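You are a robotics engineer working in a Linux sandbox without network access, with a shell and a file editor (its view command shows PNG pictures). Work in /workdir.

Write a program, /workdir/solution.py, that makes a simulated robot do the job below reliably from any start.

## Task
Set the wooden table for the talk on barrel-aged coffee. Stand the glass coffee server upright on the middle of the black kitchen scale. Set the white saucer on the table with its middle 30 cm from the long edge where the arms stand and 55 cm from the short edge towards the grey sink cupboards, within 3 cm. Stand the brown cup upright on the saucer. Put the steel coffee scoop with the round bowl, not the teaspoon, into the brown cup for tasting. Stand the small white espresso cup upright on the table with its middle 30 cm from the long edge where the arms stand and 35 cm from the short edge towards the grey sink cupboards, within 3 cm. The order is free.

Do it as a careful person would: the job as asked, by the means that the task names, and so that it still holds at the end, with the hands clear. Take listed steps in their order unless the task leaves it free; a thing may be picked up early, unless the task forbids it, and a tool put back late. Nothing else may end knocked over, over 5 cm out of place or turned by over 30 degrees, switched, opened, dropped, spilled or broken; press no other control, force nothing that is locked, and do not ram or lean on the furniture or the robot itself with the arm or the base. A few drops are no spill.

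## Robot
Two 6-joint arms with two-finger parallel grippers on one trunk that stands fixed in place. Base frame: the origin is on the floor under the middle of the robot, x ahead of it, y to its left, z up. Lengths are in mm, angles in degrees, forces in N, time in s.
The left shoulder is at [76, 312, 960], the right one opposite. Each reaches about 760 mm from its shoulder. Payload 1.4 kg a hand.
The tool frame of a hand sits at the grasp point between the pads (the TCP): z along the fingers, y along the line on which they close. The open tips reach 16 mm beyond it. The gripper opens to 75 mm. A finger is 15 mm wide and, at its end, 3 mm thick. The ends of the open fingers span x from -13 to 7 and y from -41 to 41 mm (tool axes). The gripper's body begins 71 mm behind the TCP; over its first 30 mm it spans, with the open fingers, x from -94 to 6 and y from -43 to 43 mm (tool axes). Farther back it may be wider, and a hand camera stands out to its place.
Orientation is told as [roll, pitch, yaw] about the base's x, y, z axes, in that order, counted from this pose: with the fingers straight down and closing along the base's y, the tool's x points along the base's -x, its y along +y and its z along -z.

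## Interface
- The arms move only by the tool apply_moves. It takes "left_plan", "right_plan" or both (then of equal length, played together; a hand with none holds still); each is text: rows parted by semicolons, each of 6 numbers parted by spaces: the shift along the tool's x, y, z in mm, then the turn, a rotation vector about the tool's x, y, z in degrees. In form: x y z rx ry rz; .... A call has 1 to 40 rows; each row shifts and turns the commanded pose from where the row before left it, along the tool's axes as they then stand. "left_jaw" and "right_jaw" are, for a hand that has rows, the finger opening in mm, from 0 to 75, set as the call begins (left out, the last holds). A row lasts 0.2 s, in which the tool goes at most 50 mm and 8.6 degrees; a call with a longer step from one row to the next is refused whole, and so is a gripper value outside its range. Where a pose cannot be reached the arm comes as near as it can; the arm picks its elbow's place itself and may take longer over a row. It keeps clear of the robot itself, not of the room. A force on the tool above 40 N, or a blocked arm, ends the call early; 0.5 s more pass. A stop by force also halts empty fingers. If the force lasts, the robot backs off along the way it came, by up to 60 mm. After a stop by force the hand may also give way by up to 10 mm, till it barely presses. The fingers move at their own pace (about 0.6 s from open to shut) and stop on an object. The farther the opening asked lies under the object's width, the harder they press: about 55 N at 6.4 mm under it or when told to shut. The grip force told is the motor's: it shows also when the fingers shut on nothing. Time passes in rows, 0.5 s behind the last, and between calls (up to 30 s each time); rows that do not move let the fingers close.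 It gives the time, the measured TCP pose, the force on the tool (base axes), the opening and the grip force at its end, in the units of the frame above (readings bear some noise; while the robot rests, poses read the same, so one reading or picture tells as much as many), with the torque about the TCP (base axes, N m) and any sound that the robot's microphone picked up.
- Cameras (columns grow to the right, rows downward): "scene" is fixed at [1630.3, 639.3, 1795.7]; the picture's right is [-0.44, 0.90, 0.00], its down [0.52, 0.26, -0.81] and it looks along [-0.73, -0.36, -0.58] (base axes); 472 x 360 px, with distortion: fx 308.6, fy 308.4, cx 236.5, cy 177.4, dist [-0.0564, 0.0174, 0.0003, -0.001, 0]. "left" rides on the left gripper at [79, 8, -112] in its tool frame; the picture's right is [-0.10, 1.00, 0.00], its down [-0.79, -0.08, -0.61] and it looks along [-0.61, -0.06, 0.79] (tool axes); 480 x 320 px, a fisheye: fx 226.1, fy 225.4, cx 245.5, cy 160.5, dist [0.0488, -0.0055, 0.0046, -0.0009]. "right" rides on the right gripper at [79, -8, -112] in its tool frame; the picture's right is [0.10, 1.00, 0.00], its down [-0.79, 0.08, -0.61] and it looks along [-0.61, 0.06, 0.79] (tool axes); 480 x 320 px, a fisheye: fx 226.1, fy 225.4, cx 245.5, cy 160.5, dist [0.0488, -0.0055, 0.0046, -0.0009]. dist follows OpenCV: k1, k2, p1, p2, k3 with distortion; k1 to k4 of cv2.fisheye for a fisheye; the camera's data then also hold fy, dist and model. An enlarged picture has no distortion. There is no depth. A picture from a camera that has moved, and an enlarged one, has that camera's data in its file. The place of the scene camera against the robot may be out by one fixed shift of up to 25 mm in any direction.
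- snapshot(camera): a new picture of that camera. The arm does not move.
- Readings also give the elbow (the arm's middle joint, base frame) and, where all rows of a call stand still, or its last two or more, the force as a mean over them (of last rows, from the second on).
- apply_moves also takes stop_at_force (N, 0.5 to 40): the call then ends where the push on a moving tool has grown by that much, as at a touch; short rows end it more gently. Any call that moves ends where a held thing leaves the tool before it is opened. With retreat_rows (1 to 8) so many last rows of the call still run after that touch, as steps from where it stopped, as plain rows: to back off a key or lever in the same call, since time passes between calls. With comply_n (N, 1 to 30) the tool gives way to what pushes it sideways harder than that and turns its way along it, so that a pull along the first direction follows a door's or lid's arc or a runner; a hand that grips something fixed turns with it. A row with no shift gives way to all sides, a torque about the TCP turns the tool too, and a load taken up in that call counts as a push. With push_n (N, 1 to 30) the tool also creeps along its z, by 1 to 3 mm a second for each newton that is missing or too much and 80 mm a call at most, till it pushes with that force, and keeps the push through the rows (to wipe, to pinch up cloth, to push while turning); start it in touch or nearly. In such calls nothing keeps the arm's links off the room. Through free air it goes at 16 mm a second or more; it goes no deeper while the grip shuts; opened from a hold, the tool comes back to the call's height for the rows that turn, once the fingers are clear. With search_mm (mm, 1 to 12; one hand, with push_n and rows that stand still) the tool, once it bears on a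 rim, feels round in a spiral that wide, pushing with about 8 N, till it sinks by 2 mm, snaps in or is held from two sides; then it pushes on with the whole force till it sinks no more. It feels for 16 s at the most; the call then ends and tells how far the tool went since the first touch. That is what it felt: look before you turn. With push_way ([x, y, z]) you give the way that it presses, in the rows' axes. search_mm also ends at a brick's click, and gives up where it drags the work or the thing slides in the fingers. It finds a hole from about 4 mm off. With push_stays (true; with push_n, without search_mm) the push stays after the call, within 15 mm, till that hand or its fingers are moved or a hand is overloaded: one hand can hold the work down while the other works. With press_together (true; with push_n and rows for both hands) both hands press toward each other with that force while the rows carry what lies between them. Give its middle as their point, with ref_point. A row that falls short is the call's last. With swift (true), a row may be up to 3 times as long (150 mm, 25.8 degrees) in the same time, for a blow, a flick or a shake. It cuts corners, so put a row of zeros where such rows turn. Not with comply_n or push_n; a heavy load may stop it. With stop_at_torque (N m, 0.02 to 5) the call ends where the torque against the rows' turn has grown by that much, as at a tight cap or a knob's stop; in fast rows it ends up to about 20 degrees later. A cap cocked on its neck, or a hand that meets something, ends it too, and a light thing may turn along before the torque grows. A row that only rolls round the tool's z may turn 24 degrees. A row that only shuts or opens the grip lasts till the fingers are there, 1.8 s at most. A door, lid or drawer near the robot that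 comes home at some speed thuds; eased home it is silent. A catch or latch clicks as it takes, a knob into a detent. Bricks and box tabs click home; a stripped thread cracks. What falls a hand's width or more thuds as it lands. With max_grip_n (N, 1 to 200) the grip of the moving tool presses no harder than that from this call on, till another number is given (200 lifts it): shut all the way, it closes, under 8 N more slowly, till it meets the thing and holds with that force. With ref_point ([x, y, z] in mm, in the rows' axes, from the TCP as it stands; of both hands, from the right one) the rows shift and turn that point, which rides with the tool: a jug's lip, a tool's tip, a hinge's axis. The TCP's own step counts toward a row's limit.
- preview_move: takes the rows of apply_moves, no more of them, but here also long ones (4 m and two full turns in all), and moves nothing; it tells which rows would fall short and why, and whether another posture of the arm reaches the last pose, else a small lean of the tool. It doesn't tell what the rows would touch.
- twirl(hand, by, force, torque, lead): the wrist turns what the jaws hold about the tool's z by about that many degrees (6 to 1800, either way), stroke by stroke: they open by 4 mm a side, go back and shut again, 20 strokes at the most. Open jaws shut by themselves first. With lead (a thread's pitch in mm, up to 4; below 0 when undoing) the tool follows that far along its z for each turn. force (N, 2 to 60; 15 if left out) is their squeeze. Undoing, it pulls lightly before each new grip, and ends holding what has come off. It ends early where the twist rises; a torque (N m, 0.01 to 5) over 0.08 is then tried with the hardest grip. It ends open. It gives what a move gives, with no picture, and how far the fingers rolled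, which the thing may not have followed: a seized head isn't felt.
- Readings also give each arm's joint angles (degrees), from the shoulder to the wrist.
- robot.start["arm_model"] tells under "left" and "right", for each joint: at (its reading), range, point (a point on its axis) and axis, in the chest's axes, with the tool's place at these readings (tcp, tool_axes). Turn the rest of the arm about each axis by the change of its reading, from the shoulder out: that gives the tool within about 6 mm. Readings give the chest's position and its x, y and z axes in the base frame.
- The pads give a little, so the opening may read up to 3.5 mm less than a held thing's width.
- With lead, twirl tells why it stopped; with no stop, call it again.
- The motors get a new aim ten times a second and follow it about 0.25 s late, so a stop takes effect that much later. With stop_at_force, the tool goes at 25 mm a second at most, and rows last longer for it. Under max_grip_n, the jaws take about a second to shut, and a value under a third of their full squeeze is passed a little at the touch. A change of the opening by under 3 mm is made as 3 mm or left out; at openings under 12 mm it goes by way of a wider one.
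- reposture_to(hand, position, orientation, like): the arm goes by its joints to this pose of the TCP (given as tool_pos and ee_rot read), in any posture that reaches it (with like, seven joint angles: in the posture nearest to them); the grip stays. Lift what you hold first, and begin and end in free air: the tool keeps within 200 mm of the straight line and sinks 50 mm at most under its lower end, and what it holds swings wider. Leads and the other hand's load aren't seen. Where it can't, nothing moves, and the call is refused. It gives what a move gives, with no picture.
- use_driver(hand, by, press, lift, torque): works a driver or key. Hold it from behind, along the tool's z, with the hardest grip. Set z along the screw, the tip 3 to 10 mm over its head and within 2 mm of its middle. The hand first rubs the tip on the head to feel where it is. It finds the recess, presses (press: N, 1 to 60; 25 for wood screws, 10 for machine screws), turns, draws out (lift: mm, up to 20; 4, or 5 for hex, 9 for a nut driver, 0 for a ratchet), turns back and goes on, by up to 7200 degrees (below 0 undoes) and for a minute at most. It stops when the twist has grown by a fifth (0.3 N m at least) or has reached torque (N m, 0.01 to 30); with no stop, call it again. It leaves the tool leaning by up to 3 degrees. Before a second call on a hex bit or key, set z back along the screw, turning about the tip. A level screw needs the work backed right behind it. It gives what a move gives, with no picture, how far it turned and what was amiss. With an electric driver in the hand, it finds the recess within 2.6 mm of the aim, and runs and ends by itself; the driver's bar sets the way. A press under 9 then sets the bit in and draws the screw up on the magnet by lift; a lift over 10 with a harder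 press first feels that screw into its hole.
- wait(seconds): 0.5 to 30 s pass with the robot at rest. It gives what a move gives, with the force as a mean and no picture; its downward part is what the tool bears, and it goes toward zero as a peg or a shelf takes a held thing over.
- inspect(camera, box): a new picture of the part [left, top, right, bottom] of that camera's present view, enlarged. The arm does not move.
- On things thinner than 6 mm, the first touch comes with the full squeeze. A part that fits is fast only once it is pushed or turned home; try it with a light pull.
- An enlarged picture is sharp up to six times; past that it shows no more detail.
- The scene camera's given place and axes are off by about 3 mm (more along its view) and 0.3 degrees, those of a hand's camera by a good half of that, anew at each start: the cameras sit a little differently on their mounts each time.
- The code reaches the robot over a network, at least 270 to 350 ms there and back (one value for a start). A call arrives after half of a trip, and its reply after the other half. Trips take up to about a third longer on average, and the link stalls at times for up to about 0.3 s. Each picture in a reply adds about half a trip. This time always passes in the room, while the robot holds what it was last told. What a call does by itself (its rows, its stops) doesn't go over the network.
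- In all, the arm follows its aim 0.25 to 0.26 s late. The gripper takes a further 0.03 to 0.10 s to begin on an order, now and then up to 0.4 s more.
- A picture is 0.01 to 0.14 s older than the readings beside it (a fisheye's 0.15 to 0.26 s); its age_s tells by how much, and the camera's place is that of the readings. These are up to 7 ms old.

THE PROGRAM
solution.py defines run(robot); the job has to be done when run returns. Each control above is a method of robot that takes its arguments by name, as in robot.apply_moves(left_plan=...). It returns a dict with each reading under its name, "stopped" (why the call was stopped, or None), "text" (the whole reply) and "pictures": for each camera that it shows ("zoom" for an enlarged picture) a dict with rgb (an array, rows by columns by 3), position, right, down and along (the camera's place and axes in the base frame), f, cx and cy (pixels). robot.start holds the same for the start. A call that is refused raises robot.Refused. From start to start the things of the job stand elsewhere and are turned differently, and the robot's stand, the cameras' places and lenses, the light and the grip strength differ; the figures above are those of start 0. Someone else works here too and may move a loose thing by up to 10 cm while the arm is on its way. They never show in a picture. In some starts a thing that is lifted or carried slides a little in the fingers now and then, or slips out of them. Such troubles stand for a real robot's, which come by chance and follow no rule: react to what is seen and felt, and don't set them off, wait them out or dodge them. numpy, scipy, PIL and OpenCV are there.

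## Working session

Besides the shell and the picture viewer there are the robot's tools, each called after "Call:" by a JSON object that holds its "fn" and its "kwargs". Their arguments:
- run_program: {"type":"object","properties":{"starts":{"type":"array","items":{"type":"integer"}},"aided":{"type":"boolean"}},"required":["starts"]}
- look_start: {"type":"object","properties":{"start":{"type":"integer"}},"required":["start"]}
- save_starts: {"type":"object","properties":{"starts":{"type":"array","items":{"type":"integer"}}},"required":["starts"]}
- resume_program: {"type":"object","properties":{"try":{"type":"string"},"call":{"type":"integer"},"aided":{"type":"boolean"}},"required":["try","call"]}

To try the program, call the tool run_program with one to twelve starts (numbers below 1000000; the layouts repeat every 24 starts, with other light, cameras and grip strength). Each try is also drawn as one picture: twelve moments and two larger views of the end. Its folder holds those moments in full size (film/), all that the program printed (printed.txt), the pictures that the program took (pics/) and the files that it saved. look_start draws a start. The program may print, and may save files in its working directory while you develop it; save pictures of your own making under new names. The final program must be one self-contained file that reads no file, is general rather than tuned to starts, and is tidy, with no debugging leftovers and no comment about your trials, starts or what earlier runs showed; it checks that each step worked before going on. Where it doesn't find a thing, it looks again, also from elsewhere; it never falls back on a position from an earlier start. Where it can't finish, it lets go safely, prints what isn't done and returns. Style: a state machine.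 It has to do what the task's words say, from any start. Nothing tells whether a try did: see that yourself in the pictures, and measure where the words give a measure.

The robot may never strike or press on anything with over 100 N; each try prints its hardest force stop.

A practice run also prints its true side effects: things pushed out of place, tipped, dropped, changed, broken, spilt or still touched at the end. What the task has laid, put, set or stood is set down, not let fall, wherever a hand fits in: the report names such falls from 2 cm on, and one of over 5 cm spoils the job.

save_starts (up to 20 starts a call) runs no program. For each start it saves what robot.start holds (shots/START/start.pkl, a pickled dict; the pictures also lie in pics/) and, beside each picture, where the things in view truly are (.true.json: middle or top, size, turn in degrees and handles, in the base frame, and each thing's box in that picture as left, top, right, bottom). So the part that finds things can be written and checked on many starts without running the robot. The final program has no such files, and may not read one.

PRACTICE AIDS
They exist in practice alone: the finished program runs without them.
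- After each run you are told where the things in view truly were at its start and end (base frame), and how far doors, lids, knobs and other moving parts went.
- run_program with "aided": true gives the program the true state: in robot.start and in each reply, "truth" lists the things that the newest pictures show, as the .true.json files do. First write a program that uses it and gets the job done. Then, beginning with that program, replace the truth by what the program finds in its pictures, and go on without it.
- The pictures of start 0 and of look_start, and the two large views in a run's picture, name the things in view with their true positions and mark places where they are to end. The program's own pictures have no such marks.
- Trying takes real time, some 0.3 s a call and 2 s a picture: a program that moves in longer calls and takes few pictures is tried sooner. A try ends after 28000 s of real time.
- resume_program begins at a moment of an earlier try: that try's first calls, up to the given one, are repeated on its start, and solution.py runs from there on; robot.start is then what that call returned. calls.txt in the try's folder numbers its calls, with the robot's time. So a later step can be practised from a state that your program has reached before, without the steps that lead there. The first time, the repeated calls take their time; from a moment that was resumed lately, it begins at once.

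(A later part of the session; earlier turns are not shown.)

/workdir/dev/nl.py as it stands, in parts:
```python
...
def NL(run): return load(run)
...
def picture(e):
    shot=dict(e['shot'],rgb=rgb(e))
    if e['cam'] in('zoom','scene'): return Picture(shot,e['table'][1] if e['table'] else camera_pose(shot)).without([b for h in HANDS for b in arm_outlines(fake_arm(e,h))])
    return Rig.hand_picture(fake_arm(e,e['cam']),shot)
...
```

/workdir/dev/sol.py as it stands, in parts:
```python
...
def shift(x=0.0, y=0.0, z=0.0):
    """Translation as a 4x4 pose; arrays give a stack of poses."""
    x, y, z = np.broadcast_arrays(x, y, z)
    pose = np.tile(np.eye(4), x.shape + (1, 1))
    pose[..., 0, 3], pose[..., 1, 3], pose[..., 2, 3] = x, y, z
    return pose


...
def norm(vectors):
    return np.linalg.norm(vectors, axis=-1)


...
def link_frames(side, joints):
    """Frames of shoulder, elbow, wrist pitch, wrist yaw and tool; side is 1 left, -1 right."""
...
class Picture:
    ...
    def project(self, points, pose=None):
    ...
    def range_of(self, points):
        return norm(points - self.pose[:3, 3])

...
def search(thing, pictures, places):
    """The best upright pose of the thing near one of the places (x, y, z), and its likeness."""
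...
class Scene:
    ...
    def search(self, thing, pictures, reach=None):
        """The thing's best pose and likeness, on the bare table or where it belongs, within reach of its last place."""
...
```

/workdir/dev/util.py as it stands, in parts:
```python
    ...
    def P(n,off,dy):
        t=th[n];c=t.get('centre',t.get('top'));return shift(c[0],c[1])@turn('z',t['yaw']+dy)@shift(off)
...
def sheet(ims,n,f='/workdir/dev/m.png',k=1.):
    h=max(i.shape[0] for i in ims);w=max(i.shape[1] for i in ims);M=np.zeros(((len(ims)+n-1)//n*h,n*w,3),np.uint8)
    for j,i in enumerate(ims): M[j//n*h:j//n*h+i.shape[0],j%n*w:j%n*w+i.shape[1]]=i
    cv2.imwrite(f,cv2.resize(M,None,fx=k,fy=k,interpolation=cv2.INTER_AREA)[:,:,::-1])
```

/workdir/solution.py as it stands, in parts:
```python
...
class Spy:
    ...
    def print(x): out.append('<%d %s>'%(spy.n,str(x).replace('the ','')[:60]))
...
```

```bash
cd /workdir/dev && cp clean_v1.py ../solution.py && cat t45.py && cat > t62.py <<'EOF'
from util import *
import os
def load(run):
    L=pickle.load(open(f'/workdir/runs/{run}/log.pkl','rb'));fs=sorted(glob.glob(f'/workdir/runs/{run}/pics/*.png'),key=lambda f:int(os.path.basename(f).split('_')[0]))
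    return L,fs
if __name__=='__main__':
    L,fs=load('025_start0');P=[e for e in L if e['kind']=='pic'];print(len(P),len(fs),fs[:6],[ (e['n'],e['cam']) for e in P[:6]])
    print(L[-1]['truth']['coffee scoop'])
EOF
python3 t62.py; cat tl.py | head -30
```

```text
from t43 import *
ims=[];run=sys.argv[1];name=sys.argv[2];L=NL(run)
for n in sys.argv[3:]:
    k=[k for k,e in enumerate(L) if e['n']==int(n) and e['kind']=='pic'][0];e=L[k]
    sc=scene_at(e);t=[t for t in sc.things if t.name==name][0];p=picture(e);T=[u for u in true_scene(e).things if u.name==name][0].pose
    views=sc.views_of(t,[p]);P,score=polish(t,t.pose,views,8. if e['state']=='set_down' else 5.)
    print(n,e['state'],'belief-true',difference(T,t.pose),'fit-true',difference(T,P),'%.2f'%score,'true score',likeness(t,T[None],views),'seen',tally(body_votes,t,T[None],views)[1])
    im=(255*(p.shot['rgb']/255.)**.5).astype(np.uint8);im=(im*(0.7+0.3*views[0].visible[...,None])).astype(np.uint8)
    s=2;im=cv2.resize(im,None,fx=s,fy=s,interpolation=cv2.INTER_CUBIC)
    for Q,c in((T,(0,255,0)),(P,(255,0,0))):
        for u,v in p.project(apply(Q,np.vstack([thing_balls(t)[:,:3]]+([t.handle[0]] if t.handle else [])))): cv2.circle(im,(int(s*u),int(s*v)),2,c,-1)
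    u,v=(p.project(T[None,:3,3]+[0,0,50])[0]*s).astype(int);h=300
    im=np.pad(im,((h,h),(h,h),(0,0)))[max(v,0):max(v,0)+2*h,max(u,0):max(u,0)+2*h];im=cv2.resize(im,(500,500));cv2.putText(im,n,(3,14),0,.5,(0,255,0),1);ims.append(im)
sheet(ims,3)
219 222 ['/workdir/runs/025_start0/pics/000_scene.png', '/workdir/runs/025_start0/pics/000_left.png', '/workdir/runs/025_start0/pics/000_right.png', '/workdir/runs/025_start0/pics/006_scene.png', '/workdir/runs/025_start0/pics/007_zoom.png', '/workdir/runs/025_start0/pics/008_zoom.png'] [(5, 'scene'), (6, 'zoom'), (7, 'zoom'), (8, 'zoom'), (9, 'zoom'), (10, 'zoom')]
{'name': 'coffee scoop', 'centre': [557.0, 237.0, 955.0], 'size': [147.0, 40.0, 25.0], 'yaw': 51.0, 'tilt': 48, 'foot_top_z': [891.0, 1019.0]}
from show import *
KEY={'saucer':('saucer',0,0),'brown cup':('coffee cup',-13,180),'espresso cup':('espresso cup',-10,180),'server':('coffee server',-11.2,180),'scoop':('coffee scoop',-53.5,0),'scale':('kitchen scale pan',-18,90)}
def tp(e,name):
    n,off,dy=KEY[name];t=e['truth'].get(n)
    if t is None or e['table'] is None: return None
    c=t.get('centre',t.get('top'));tc=np.array(e['truth']['tasting table']['top'][:2])-[500,600]
    return shift(*(np.array(c[:2])-tc+e['table'][0]),c[2]-900)@turn('z',t['yaw']+dy)@shift(off)
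if __name__=='__main__':
    L=pickle.load(open(f'/workdir/runs/{sys.argv[1]}/log.pkl','rb'));last=None;prev={}
    for k,e in enumerate(L):
        key=(e['state'],e['thing']);s=''
        for name in KEY:
            T=tp(e,name);P=e['poses'][name]
            if T is None: continue
            d=None if P is None else np.r_[T[:2,3]-P[:2,3],wrap(heading(T[:2,0])-heading(P[:2,0])) if name!='saucer' else 0]
            txt=f"{name[:3]}({T[0,3]:.0f},{T[1,3]:.0f},{T[2,3]:.0f}|{heading(T[:2,0]):.0f})"+('None' if d is None else 'e[%.0f %.0f %.0f z%.0f]'%(*d,P[2,3]))
            sig=np.r_[T[:3,3],(999,999,999) if P is None else P[:3,3]]
            if name not in prev or abs(sig-prev[name]).max()>2.5: s+=' '+txt;prev[name]=sig
        if s or (key!=last and e['state'] in('approach','look_around','recover')) or e.get('stopped'): print(e['n'],'%.0f'%(e['clock'] or 0),*key,e['hand'] or '',s,(e.get('stopped') or '')[:40])
        last=key
```

```bash
cd /workdir/dev && cat t43.py | head -40; cat show.py | head -30; cat > t63.py <<'EOF'
from t43 import *
ims=[]
for s in sys.argv[1:]:
    run='025_start'+s;L=NL(run);t=L[-1]['truth']['coffee scoop'];c=np.array(t['centre'])-[0,0,900];print(s,t)
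    tc=np.array(L[-1]['truth']['tasting table']['top'][:2])-[500,600];c[:2]+=L[-1]['table'][0]-tc
    P=[e for e in L if e['kind']=='pic'][-17:];best=[]
    for kind in ('zoom','hand'):
        cand=[]
        for e in P:
            if (e['cam']=='zoom')!=(kind=='zoom'): continue
            p=picture(e);u=p.project(c[None])[0];h,w=p.visible.shape;m=min(u[0],u[1],w-u[0],h-u[1])
            if m>20 and p.visible[int(u[1]),int(u[0])]>0: cand.append((min(m,70)*p.shot['f']/p.range_of(c),p,u))
        _,p,u=max(cand,key=lambda x:x[0]);r=110*p.shot['f']/p.range_of(c)
        im=cv2.getRectSubPix((255*(p.shot['rgb']/255.)**.8).astype(np.uint8),(int(2*r),int(2*r)),tuple(map(float,u)));im=cv2.resize(im,(330,330),interpolation=cv2.INTER_CUBIC)
        cv2.putText(im,s,(3,16),0,.6,(0,255,0),2);ims.append(im)
sheet(ims,6)
EOF
python3 t63.py 0 1 2 4 6 8 10 13 15 17 19
```

```text
from nl import *
np.set_printoptions(precision=1,suppress=True,linewidth=250)
def scene_at(e):
    r=type('R',(),{})();r.table=TB(e['table'][0]);sc=Scene(r)
    for t in sc.things: t.pose=e['poses'][t.name]
    for t in sc.things: t.rests_on=t.belongs_on if e['rests'][t.name] else None
    return sc
if __name__=='__main__':
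  ims=[]
  for spec in sys.argv[1:]:
    run,n=spec.split(':');L=NL(run);e=[e for e in L if e['n']==int(n) and e['kind']=='pic'][0]
    sc=scene_at(e);held=[t for t in sc.things if t.name==e['thing'] and e['holding']]
    p=picture(e).without([outline(h,14.) for h in held])
    im=(255*(p.shot['rgb']/255.)**.55).astype(np.uint8);im=(im*(0.6+0.4*p.visible[...,None])).astype(np.uint8)
    for t in sc.known(*held):
        if (t.upright or not t.rests_on) and p.shows(t.pose[:3,3],100.):
            views=sc.views_of(t,[p]);here,score=polish(t,t.pose,views);seen=tally(body_votes,t,t.pose[None],views)[1]
            pose=sc.sight(t,[p]);T=tp(e,t.name)
            print(spec,t.name,'score %.2f seen %.2f'%(score,seen[0]),None if pose is None else (pose-t.pose)[:3,3],'true',(T-t.pose)[:2,3], '' if pose is None else likeness(t,pose[None],views))
            for P,c in((t.pose,(0,255,0)),(pose,(255,0,0))):
                if P is not None:
                    for u,v in p.project(apply(P,thing_balls(t)[:,:3])): cv2.circle(im,(int(u),int(v)),1,c,-1)
    im=cv2.resize(im,(520,420));cv2.putText(im,spec,(3,14),0,.5,(0,255,0),1);ims.append(im)
  sheet(ims,3)
from util import *
def load(run):
    L=pickle.load(open(f'/workdir/runs/{run}/log.pkl','rb'))
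    fs=[(f,json.load(open(f[:-4]+'.json'))) for f in sorted(glob.glob(f'/workdir/runs/{run}/pics/*.png'),key=lambda f:int(f.split('/')[-1].split('_')[0])) if '/000_' not in f]
    for e in L:
        if e['kind']=='pic':
            for k,(f,j) in enumerate(fs):
                if e['cam'] in f.split('/')[-1] and int(f.split('/')[-1].split('_')[0])>=e['n']-1 and np.allclose(j['position'],e['shot']['position'],atol=.2) and np.allclose(j['along'],e['shot']['along'],atol=2e-3) and abs(j.get('cx',0)-e['shot']['cx'])<.6:
                    e['file']=f;fs=fs[k+1:];break
    return L
def rgb(e): return cv2.imread(e['file'])[:,:,::-1].copy()
def shot_of(f):
    j=json.load(open(f[:-4]+'.json'));j['rgb']=cv2.imread(f)[:,:,::-1].copy();return j
def rebuild(run):
    """Rig with table and map from a run's folder, and its log."""
    L=load(run);fs=sorted(glob.glob(f'/workdir/runs/{run}/pics/*.png'));s=int(run.split('start')[1])
    fs=[f for f in fs if '/000_' not in f];over=shot_of(fs[0]);tiles=[]
    for f in fs[1:]:
        if 'zoom' not in f:break
        tiles.append(shot_of(f))
    st=[e for e in L if e['kind']=='start'];st=st[0]['start'] if st else pickle.load(open(f'/workdir/shots/{s}/start.pkl','rb'))
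    rig=Rig(Fake(dict(start=st,over=over,tiles=tiles,hands=[])));rig.scan=lambda *a:[Picture(t,rig.table.camera) for t in tiles]
    rig.tiles=rig.find_table()
    for e in L:
        if e['kind']=='pic': e['shot']=dict(e['shot'],rgb=rgb(e))
    return rig,L
if __name__=='__main__':
    L=load(sys.argv[1]);ims=[]
    for e in L:
        if e['kind']=='pic' and any(k in e['tag']+' '+e['cam'] for k in sys.argv[3:]):
0 {'name': 'coffee scoop', 'centre': [557.0, 237.0, 955.0], 'size': [147.0, 40.0, 25.0], 'yaw': 51.0, 'tilt': 48, 'foot_top_z': [891.0, 1019.0]}
1 {'name': 'coffee scoop', 'centre': [533.0, 91.0, 921.0], 'size': [147.0, 40.0, 25.0], 'yaw': -1.0, 'tilt': 75, 'foot_top_z': [896.0, 946.0]}
2 {'name': 'coffee scoop', 'centre': [518.0, 247.0, 907.0], 'size': [147.0, 40.0, 25.0], 'yaw': 18.0, 'tilt': 166, 'foot_top_z': [882.0, 933.0]}
4 {'name': 'coffee scoop', 'centre': [617.0, -9.0, 923.0], 'size': [147.0, 40.0, 25.0], 'yaw': -146.0, 'tilt': 43, 'foot_top_z': [894.0, 951.0]}
6 {'name': 'coffee scoop', 'centre': [522.0, 182.0, 920.0], 'size': [147.0, 40.0, 25.0], 'yaw': 33.0, 'tilt': 7, 'foot_top_z': [899.0, 941.0]}
8 {'name': 'coffee scoop', 'centre': [685.0, -146.0, 963.0], 'size': [147.0, 40.0, 25.0], 'yaw': 50.0, 'tilt': 43, 'foot_top_z': [904.0, 1022.0]}
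10 {'name': 'coffee scoop', 'centre': [477.0, 264.0, 921.0], 'size': [147.0, 40.0, 25.0], 'yaw': 28.0, 'tilt': 79, 'foot_top_z': [896.0, 946.0]}
13 {'name': 'coffee scoop', 'centre': [582.0, 215.0, 921.0], 'size': [147.0, 40.0, 25.0], 'yaw': -70.0, 'tilt': 8, 'foot_top_z': [899.0, 943.0]}
15 {'name': 'coffee scoop', 'centre': [572.0, 109.0, 931.0], 'size': [147.0, 40.0, 25.0], 'yaw': -127.0, 'tilt': 1, 'foot_top_z': [917.0, 946.0]}
17 {'name': 'coffee scoop', 'centre': [573.0, 230.0, 955.0], 'size': [147.0, 40.0, 25.0], 'yaw': -48.0, 'tilt': 44, 'foot_top_z': [895.0, 1015.0]}
19 {'name': 'coffee scoop', 'centre': [592.0, -162.0, 961.0], 'size': [147.0, 40.0, 25.0], 'yaw': -108.0, 'tilt': 69, 'foot_top_z': [902.0, 1021.0]}
```

View /workdir/dev/m.png

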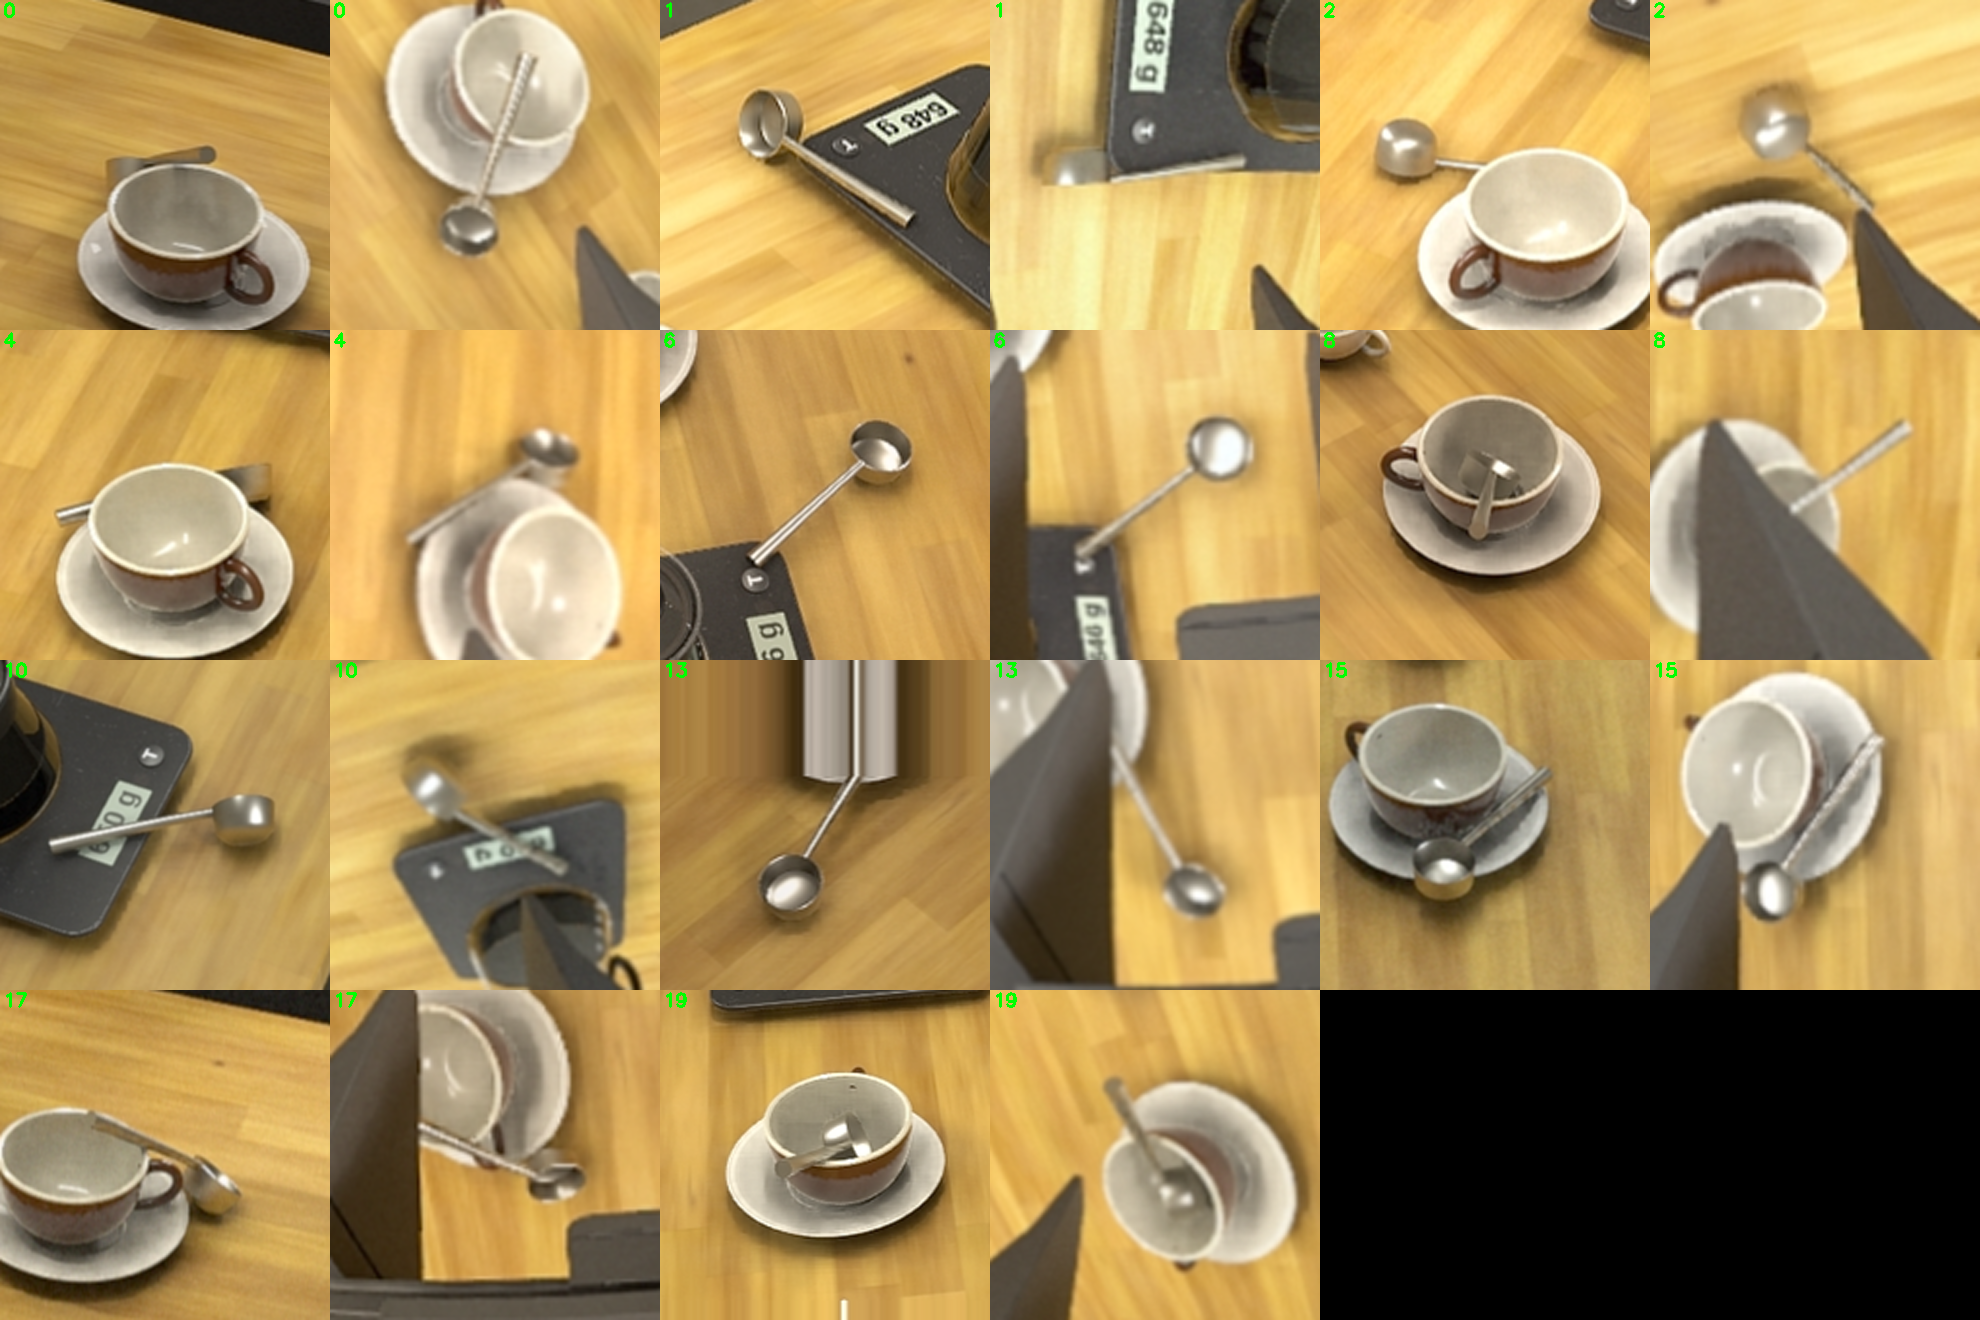

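```bash
cd /workdir/dev && python3 t43.py 025_start5:107 025_start5:177 025_start5:251; cat mv.py; python3 mv.py 025_start2 128 140;  python3 mv.py 025_start6 139 151
```

```text
025_start5:107 scale score 0.97 seen 0.37 [-1.2  0.8 -0. ] true [-1.8 -0.4] [1.]
025_start5:107 saucer score 0.89 seen 0.94 [ 0.2  0.5 -0. ] true [ 0.2 -1.4] [0.9]
025_start5:107 scoop score 0.36 seen 0.66 None true [-8.9 -2.7] 
025_start5:177 scale score 0.99 seen 0.34 [-0.5  0.4  0. ] true [-1.3 -1.2] [1.]
025_start5:177 saucer score 0.89 seen 0.97 [-1.2  0.6 -0. ] true [-1.4 -1.3] [0.9]
025_start5:177 scoop score 0.30 seen 0.56 None true [-2.4 -3.1] 
025_start5:251 scale score 0.97 seen 0.37 [-0.5  1.  -0. ] true [-1.1 -0.2] [1.]
025_start5:251 saucer score 0.89 seen 0.94 [-1.4  0.1 -0. ] true [-1.6 -1.8] [0.9]
025_start5:251 scoop score 0.28 seen 0.65 None true [-0.8 -1.2] 
from nl import *
import re
L=pickle.load(open(f'/workdir/runs/{sys.argv[1]}/log.pkl','rb'));a,b=int(sys.argv[2]),int(sys.argv[3])
for e,f in zip(L,L[1:]):
    if e['kind']=='move' and a<=e['n']<=b:
        h=e['hand'] or 'left';d=e['arms'][h];F=re.search(h+r'_wrist_force: (.*)',e['text']).group(1);T=tp(e,e['thing']) if e['thing'] else None
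        print(e['n'],e['state'][:5],e['call'][:3],'q',f['arms'][h]['joints'],'dq',f['arms'][h]['joints']-d['aim'],'b',d['bias'],'g',f['arms'][h]['gap'],F,'' if T is None else T[:3,3].round(),[l[-150:] for l in e['text'].split('\n') if 'stopped' in l or 'reach' in l])
130 appro app q [ -5.2  14.3  31.3 -24.4   3.  -93.7] dq [ 0.2 -0.8 -0.2  0.4 -0.3  0.3] b [0. 0. 0. 0. 0. 0.] g 26.3 [0.7, 0.5, 3.5] [689. 206.  10.] []
132 appro app q [ -5.2  21.4  31.4 -25.    3.2 -93.8] dq [ 0.2 -0.7 -0.1 -0.2 -0.1  0.2] b [0. 0. 0. 0. 0. 0.] g 26.3 [0.7, -0.1, 1.4] [689. 206.  10.] []
133 appro app q [ -5.2  22.   31.4 -25.    3.1 -93.9] dq [ 0.2 -0.1 -0.1 -0.2 -0.2  0.1] b [-0.1  0.6  0.1  0.1  0.1 -0.2] g 26.3 [-0.1, -1.0, 0.8] [689. 206.  10.] []
134 appro app q [ -5.3  22.1  31.6 -25.    3.2 -93.9] dq [ 0.1  0.   0.1 -0.2 -0.1  0.1] b [-0.3  0.6  0.2  0.3  0.2 -0.2] g 26.3 [1.6, 0.3, 0.2] [689. 206.  10.] []
137 grasp app q [ -5.2  23.2  30.9 -24.8   3.1 -93.9] dq [-0.2 -6.   9.4 -2.8  0.1 -0.1] b [-0.3  0.6  0.2  0.3  0.2 -0.2] g 26.3 [-0.2, 1.4, -0.4] [689. 206.  10.] ['n row 3 (left hand): the force on the tool passed its limit at 40 N (the readings are from after the stop); the commanded pose is now the measured one']
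138 grasp rep q [ -5.2  23.2  30.9 -24.8   3.1 -93.8] dq [0.  0.  0.  0.  0.  0.1] b [0. 0. 0. 0. 0. 0.] g 26.3 [-0.9, -0.3, -0.2] [689. 206.  10.] []
139 let_g app q [ -5.2  23.2  30.9 -24.8   3.1 -93.8] dq [0.  0.  0.  0.  0.  0.1] b [0. 0. 0. 0. 0. 0.] g 26.3 [0.1, 0.1, 0.0] [689. 206.  10.] []
140 let_g app q [ -5.2  23.2  30.9 -24.8   3.1 -93.8] dq [0.  0.  0.  0.  0.  0.1] b [0. 0. 0. 0. 0. 0.] g 26.3 [-0.4, -0.4, -0.3] [689. 206.  10.] []
142 appro app q [-28.8  31.6   2.4 -14.   -2.1  91.4] dq [-0.1 -0.8 -0.9  1.1  0.1 -0.5] b [0. 0. 0. 0. 0. 0.] g 26.4 [-2.8, 0.8, 1.6] [708. -22.  10.] []
144 appro app q [-28.9  38.5   2.6 -14.7  -2.   91.7] dq [-0.2 -0.9 -0.7  0.4  0.2 -0.2] b [0. 0. 0. 0. 0. 0.] g 26.4 [-1.7, 0.7, -0.2] [708. -22.  10.] []
145 appro app q [-28.7  39.4   3.1 -15.   -2.2  91.7] dq [-0.   0.  -0.2  0.1  0.  -0.2] b [ 0.2  0.7  0.5 -0.3 -0.2  0.2] g 26.4 [-2.4, 1.0, 1.7] [708. -22.  10.] []
148 grasp app q [-28.8  43.4  -2.9 -12.9  -2.1  91.7] dq [ 0.  -4.5  8.6 -4.  -0.  -0.2] b [ 0.2  0.7  0.5 -0.3 -0.2  0.2] g 26.4 [0.6, -0.2, 0.0] [708. -22.  10.] ['n row 5 (left hand): the force on the tool passed its limit at 40 N (the readings are from after the stop); the commanded pose is now the measured one']
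149 grasp rep q [-28.8  43.4  -2.9 -12.9  -2.1  91.7] dq [0. 0. 0. 0. 0. 0.] b [0. 0. 0. 0. 0. 0.] g 26.4 [-1.6, 0.1, -0.2] [708. -22.  10.] []
150 let_g app q [-28.8  43.4  -2.9 -12.9  -2.1  91.7] dq [0. 0. 0. 0. 0. 0.] b [0. 0. 0. 0. 0. 0.] g 26.4 [-1.9, 0.3, 0.4] [708. -22.  10.] []
151 let_g app q [-28.8  43.4  -2.9 -12.9  -2.1  91.7] dq [0. 0. 0. 0. 0. 0.] b [0. 0. 0. 0. 0. 0.] g 26.4 [-0.5, 0.9, 0.0] [708. -22.  10.] []
```

View /workdir/dev/m.png

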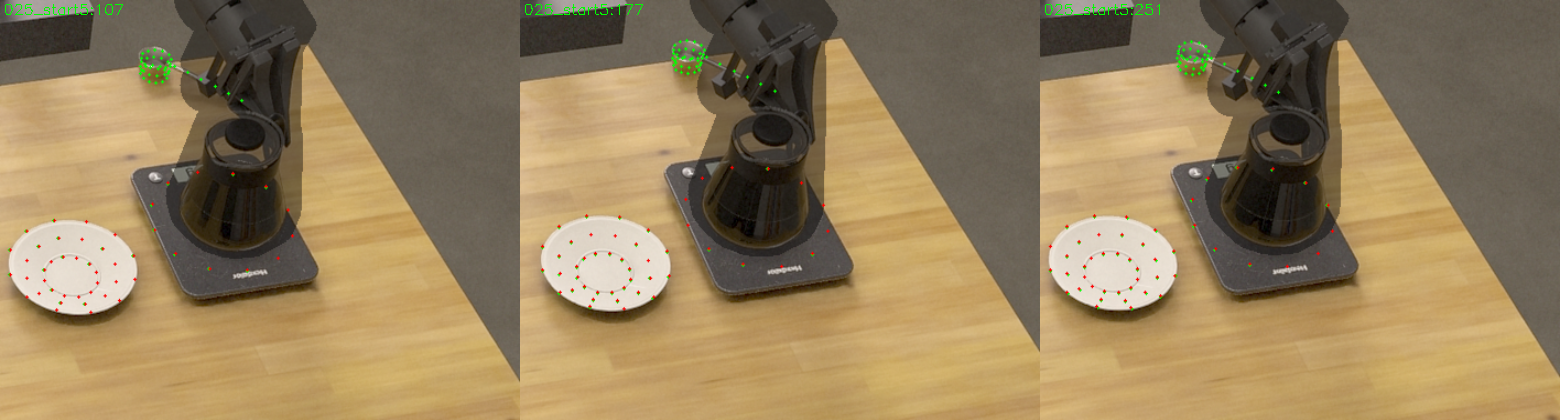

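```bash
cd /workdir/dev && cat nl.py | head -40; cat > t64.py <<'EOF'
from t43 import *
# saucer grasps: believed tool heights
for run in sorted(glob.glob('/workdir/runs/025*')+glob.glob('/workdir/runs/016*')):
    L=pickle.load(open(run+'/log.pkl','rb'))
    for e,f in zip(L,L[1:]):
        if e['kind']=='move' and e['state']=='grasp' and e['thing']=='saucer' and L[L.index(e)-1]['kind']=='pic' if False else False: pass
    for k,(e,f) in enumerate(zip(L,L[1:])):
        if e['kind']=='move' and e['state']=='grasp' and e['thing']=='saucer' and L[k-1]['kind']=='pic' and L[k-3]['state']=='approach':
            h=e['hand'];d=e['arms'][h];side=1. if h=='left' else -1.
            F=lambda q:shift(*d['error'][6:])@link_frames(side,q+d['error'][:6])[-1]
            A,N,B=F(d['aim']),F(f['arms'][h]['joints']),F(d['joints'])
            import re
            print(run[-11:],e['n'],h[0],e['plan']['grip'],'before z %.1f aim z %.1f now z %.1f'%(B[2,3],A[2,3],N[2,3]),'left %.0f'%norm((A-N)[:2,3]),'err',d['error'],re.search(h+r'_wrist_force: (.*)',e['text']).group(1),'STOP' if e['stopped'] else '')
EOF
python3 t64.py; python3 t45.py 025_start2 saucer 135 136; cp m.png m1.png; python3 t45.py 025_start6 saucer 146 147; python3 -c "
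import cv2,numpy as np;cv2.imwrite('m.png',np.hstack([cv2.imread('m1.png')[:,:1000],cv2.imread('m.png')[:,:1000]]))"
```

```text
from tl import *
from t9 import TB
def NL(run): return load(run)
def fake_arm(e,hand):
    a=Arm.__new__(Arm);d=e['arms'][hand];a.hand=hand;a.side=1. if hand=='left' else -1.
    for k in('joints','aim','bias','error','gap','mount'): setattr(a,k,d[k])
    return a
def picture(e):
    shot=dict(e['shot'],rgb=rgb(e))
    if e['cam'] in('zoom','scene'): return Picture(shot,e['table'][1] if e['table'] else camera_pose(shot)).without([b for h in HANDS for b in arm_outlines(fake_arm(e,h))])
    return Rig.hand_picture(fake_arm(e,e['cam']),shot)
def crop(p,pt,half=110,out=300,gamma=.6,im=None):
    u,v=p.project(np.array([pt]))[0];s=p.shot['f']/norm(pt-p.pose[:3,3]);r=half*s
    im=(255*(p.shot['rgb']/255.)**gamma).astype(np.uint8) if im is None else im
    if not(0<u<im.shape[1] and 0<v<im.shape[0]): return None
    k=out/(2*r);M=np.array([[k,0,out/2-k*u],[0,k,out/2-k*v]])
    return cv2.warpAffine(im,M,(out,out),flags=cv2.INTER_CUBIC)
def groups(L):
    """runs of consecutive pictures"""
    out=[];cur=[]
    for e in L:
        if e['kind']=='pic' and (not cur or cur[-1]['state']==e['state']): cur.append(e)
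        else:
            if cur: out.append(cur)
            cur=[e] if e['kind']=='pic' else []
    return [g for g in out+[cur] if g and g[0]['state'] not in('unfold','look_around')]
def true_scene(e):
    r=type('R',(),{})();r.table=TB(e['table'][0]);sc=Scene(r)
    for t in sc.things:
        T=tp(e,t.name)
        if T is None: continue
        T[2,3]-=dict(saucer=10,server=60,scoop=12,scale=18).get(t.name,29 if t.name=='brown cup' else 22)
        if abs(T[2,3])<2.5:T[2,3]=0
        t.pose=T;t.rests_on=t.belongs_on if T[2,3]>3 else None
    return sc
016_start44 212 l 92 before z 29.2 aim z 24.5 now z 22.3 left 2 err [-0.1  0.6 -0.8  1.   0.6 -1.2  4.8 -1.3  0.5] [-6.1, 0.9, 1.8] 
016_start45 137 l 89 before z 30.6 aim z 27.2 now z 26.8 left 3 err [  0.2  -0.2  -0.   -3.3  -1.9   3.9 -24.1  -6.9   1.7] [-6.1, 2.3, 0.9] 
016_start46 132 l 92 before z 32.0 aim z 29.1 now z 28.4 left 3 err [ -0.1  -0.3  -0.8  -2.9   0.6  -2.7 -19.8  -2.9   1.9] [-7.2, 1.0, 0.7] 
016_start48 145 l 94 before z 32.1 aim z 27.1 now z 24.9 left 2 err [ -0.1  -0.5  -0.2  -2.2   0.    0.7 -17.8 -10.6  -2.4] [-5.5, -0.5, 0.2] 
016_start49 157 l 93 before z 31.0 aim z 26.8 now z 29.0 left 3 err [-0.6 -0.1  0.2  2.9  1.8 -1.8 17.4  6.2 -2.5] [-3.7, 3.9, 0.6] 
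016_start56 171 l 81 before z 27.7 aim z 25.7 now z 27.3 left 2 err [  0.3   0.5  -0.4   0.4  -0.8   0.6 -10.7  -4.1   0.3] [-8.0, 3.3, -1.8] 
016_start57 167 l 2 before z 28.7 aim z 27.4 now z 22.8 left 3 err [ 0.5  0.2  0.4  3.3 -0.8  0.4  8.2 -0.9 -3.6] [-6.5, 2.0, 1.0] 
016_start58 142 l 3 before z 32.2 aim z 26.3 now z 25.4 left 1 err [-0.3  0.  -0.3 -0.7  0.3  2.2  6.4  1.1 -0. ] [-11.2, 6.8, 0.5] 
016_start59 81 l 9 before z 29.5 aim z 26.7 now z 26.3 left 2 err [  0.4   0.2  -0.7  -5.   -1.4   0.3 -27.   -8.    1.5] [-3.3, 0.2, 1.2] 
016_start60 207 l 93 before z 32.0 aim z 24.7 now z 23.4 left 2 err [ -0.3   0.1  -0.5  -3.9   0.2   1.3 -23.1  -1.6   1.2] [-4.1, 0.8, 0.2] 
016_start61 206 l 4 before z 30.0 aim z 24.2 now z 22.4 left 3 err [-0.3  1.1  0.1  3.3  2.   3.3 11.7  5.5 -1.5] [-5.2, -0.6, 0.2] 
/025_start0 147 l 92 before z 30.3 aim z 27.9 now z 29.1 left 2 err [ -0.2   0.1  -0.4  -2.6   0.3   0.6 -20.7  -0.7   0.6] [-4.9, -0.2, -0.2] 
/025_start1 170 l 93 before z 31.6 aim z 25.0 now z 22.6 left 3 err [-0.5  1.   0.   1.8  1.7 -1.7 -1.6  2.6  2.1] [-5.0, 4.6, -0.1] 
025_start10 145 l 3 before z 31.0 aim z 28.5 now z 29.5 left 1 err [-0.3 -0.4 -0.4 -0.1  0.4  1.9 -1.2  1.5  1.4] [-12.1, 5.9, -0.1] 
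025_start13 131 l 2 before z 31.8 aim z 22.2 now z 22.3 left 2 err [-0.2  0.9  0.4  3.2  2.2  3.5 14.2  6.7 -0.8] [-9.0, -0.6, 1.9] 
025_start15 146 l 94 before z 30.6 aim z 26.2 now z 24.6 left 3 err [-0.2 -0.2 -0.5 -3.  -0.5 -3.6 -6.6 -0.3 -3.4] [-7.8, 2.0, 2.3] 
025_start17 94 l 9 before z 29.8 aim z 28.7 now z 27.0 left 3 err [-0.9 -0.2 -0.2 -0.8  2.7  2.2 -2.6  7.2  0.8] [-7.8, 0.5, -0.3] 
025_start19 175 l 88 before z 30.8 aim z 23.0 now z 27.1 left 2 err [ -0.5   0.3  -0.4  -1.7   1.8  -1.8 -11.8  -0.1   1.9] [-13.6, 8.1, 0.8] 
/025_start2 137 l 0 before z 30.9 aim z 26.6 now z 25.3 left 35 err [-1.   0.1  0.  -0.8  2.3  1.   3.7 -5.2  1.6] [-0.2, 1.4, -0.4] STOP
/025_start2 175 l 90 before z 30.3 aim z 25.6 now z 24.2 left 2 err [-0.9  0.1  0.  -0.7  2.3  1.   3.4 -7.3  2.1] [-7.2, 0.3, 2.0] 
/025_start4 138 l 93 before z 31.6 aim z 27.9 now z 27.1 left 3 err [-0.3 -0.1  0.4  1.6  1.5  0.6  8.2 -9.2 -1.4] [-4.3, 2.6, 1.2] 
/025_start6 148 l 89 before z 31.5 aim z 28.2 now z 26.7 left 22 err [-0.5  0.4 -0.5  0.6  1.5 -1.6 -5.7 -3.5  2.2] [0.6, -0.2, 0.0] STOP
/025_start6 192 l 87 before z 30.9 aim z 28.4 now z 27.5 left 1 err [-0.5  0.3 -0.5  0.7  1.6 -1.6 -4.7 -3.8  1.6] [-10.3, 5.0, 1.4] 
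/025_start8 154 l 89 before z 31.0 aim z 27.8 now z 31.4 left 1 err [ 0.1  0.5 -0.4  0.2 -1.3  0.6 -1.  11.7  2.4] [-6.8, 4.8, 0.4] 
135 grasp belief-true [ -0.9   3.3  -0.    0.   -0.  156. ] fit-true [ -1.    3.3  -0.    0.   -0.  156. ] 0.92 true score [0.8] seen [1.]
136 grasp belief-true [ -0.9   3.3  -0.    0.   -0.  156. ] fit-true [  2.5   2.4   0.   -0.   -0.  156. ] 0.55 true score [0.5] seen [0.7]
146 grasp belief-true [ -1.4   0.2  -0.    0.   -0.  -23. ] fit-true [ -1.4   0.1   0.    0.   -0.  -23. ] 0.91 true score [0.9] seen [0.9]
147 grasp belief-true [ -1.4   0.2  -0.    0.   -0.  -23. ] fit-true [  4.4  -4.5  -0.   -0.   -0.  -23. ] 0.50 true score [0.3] seen [0.7]
```

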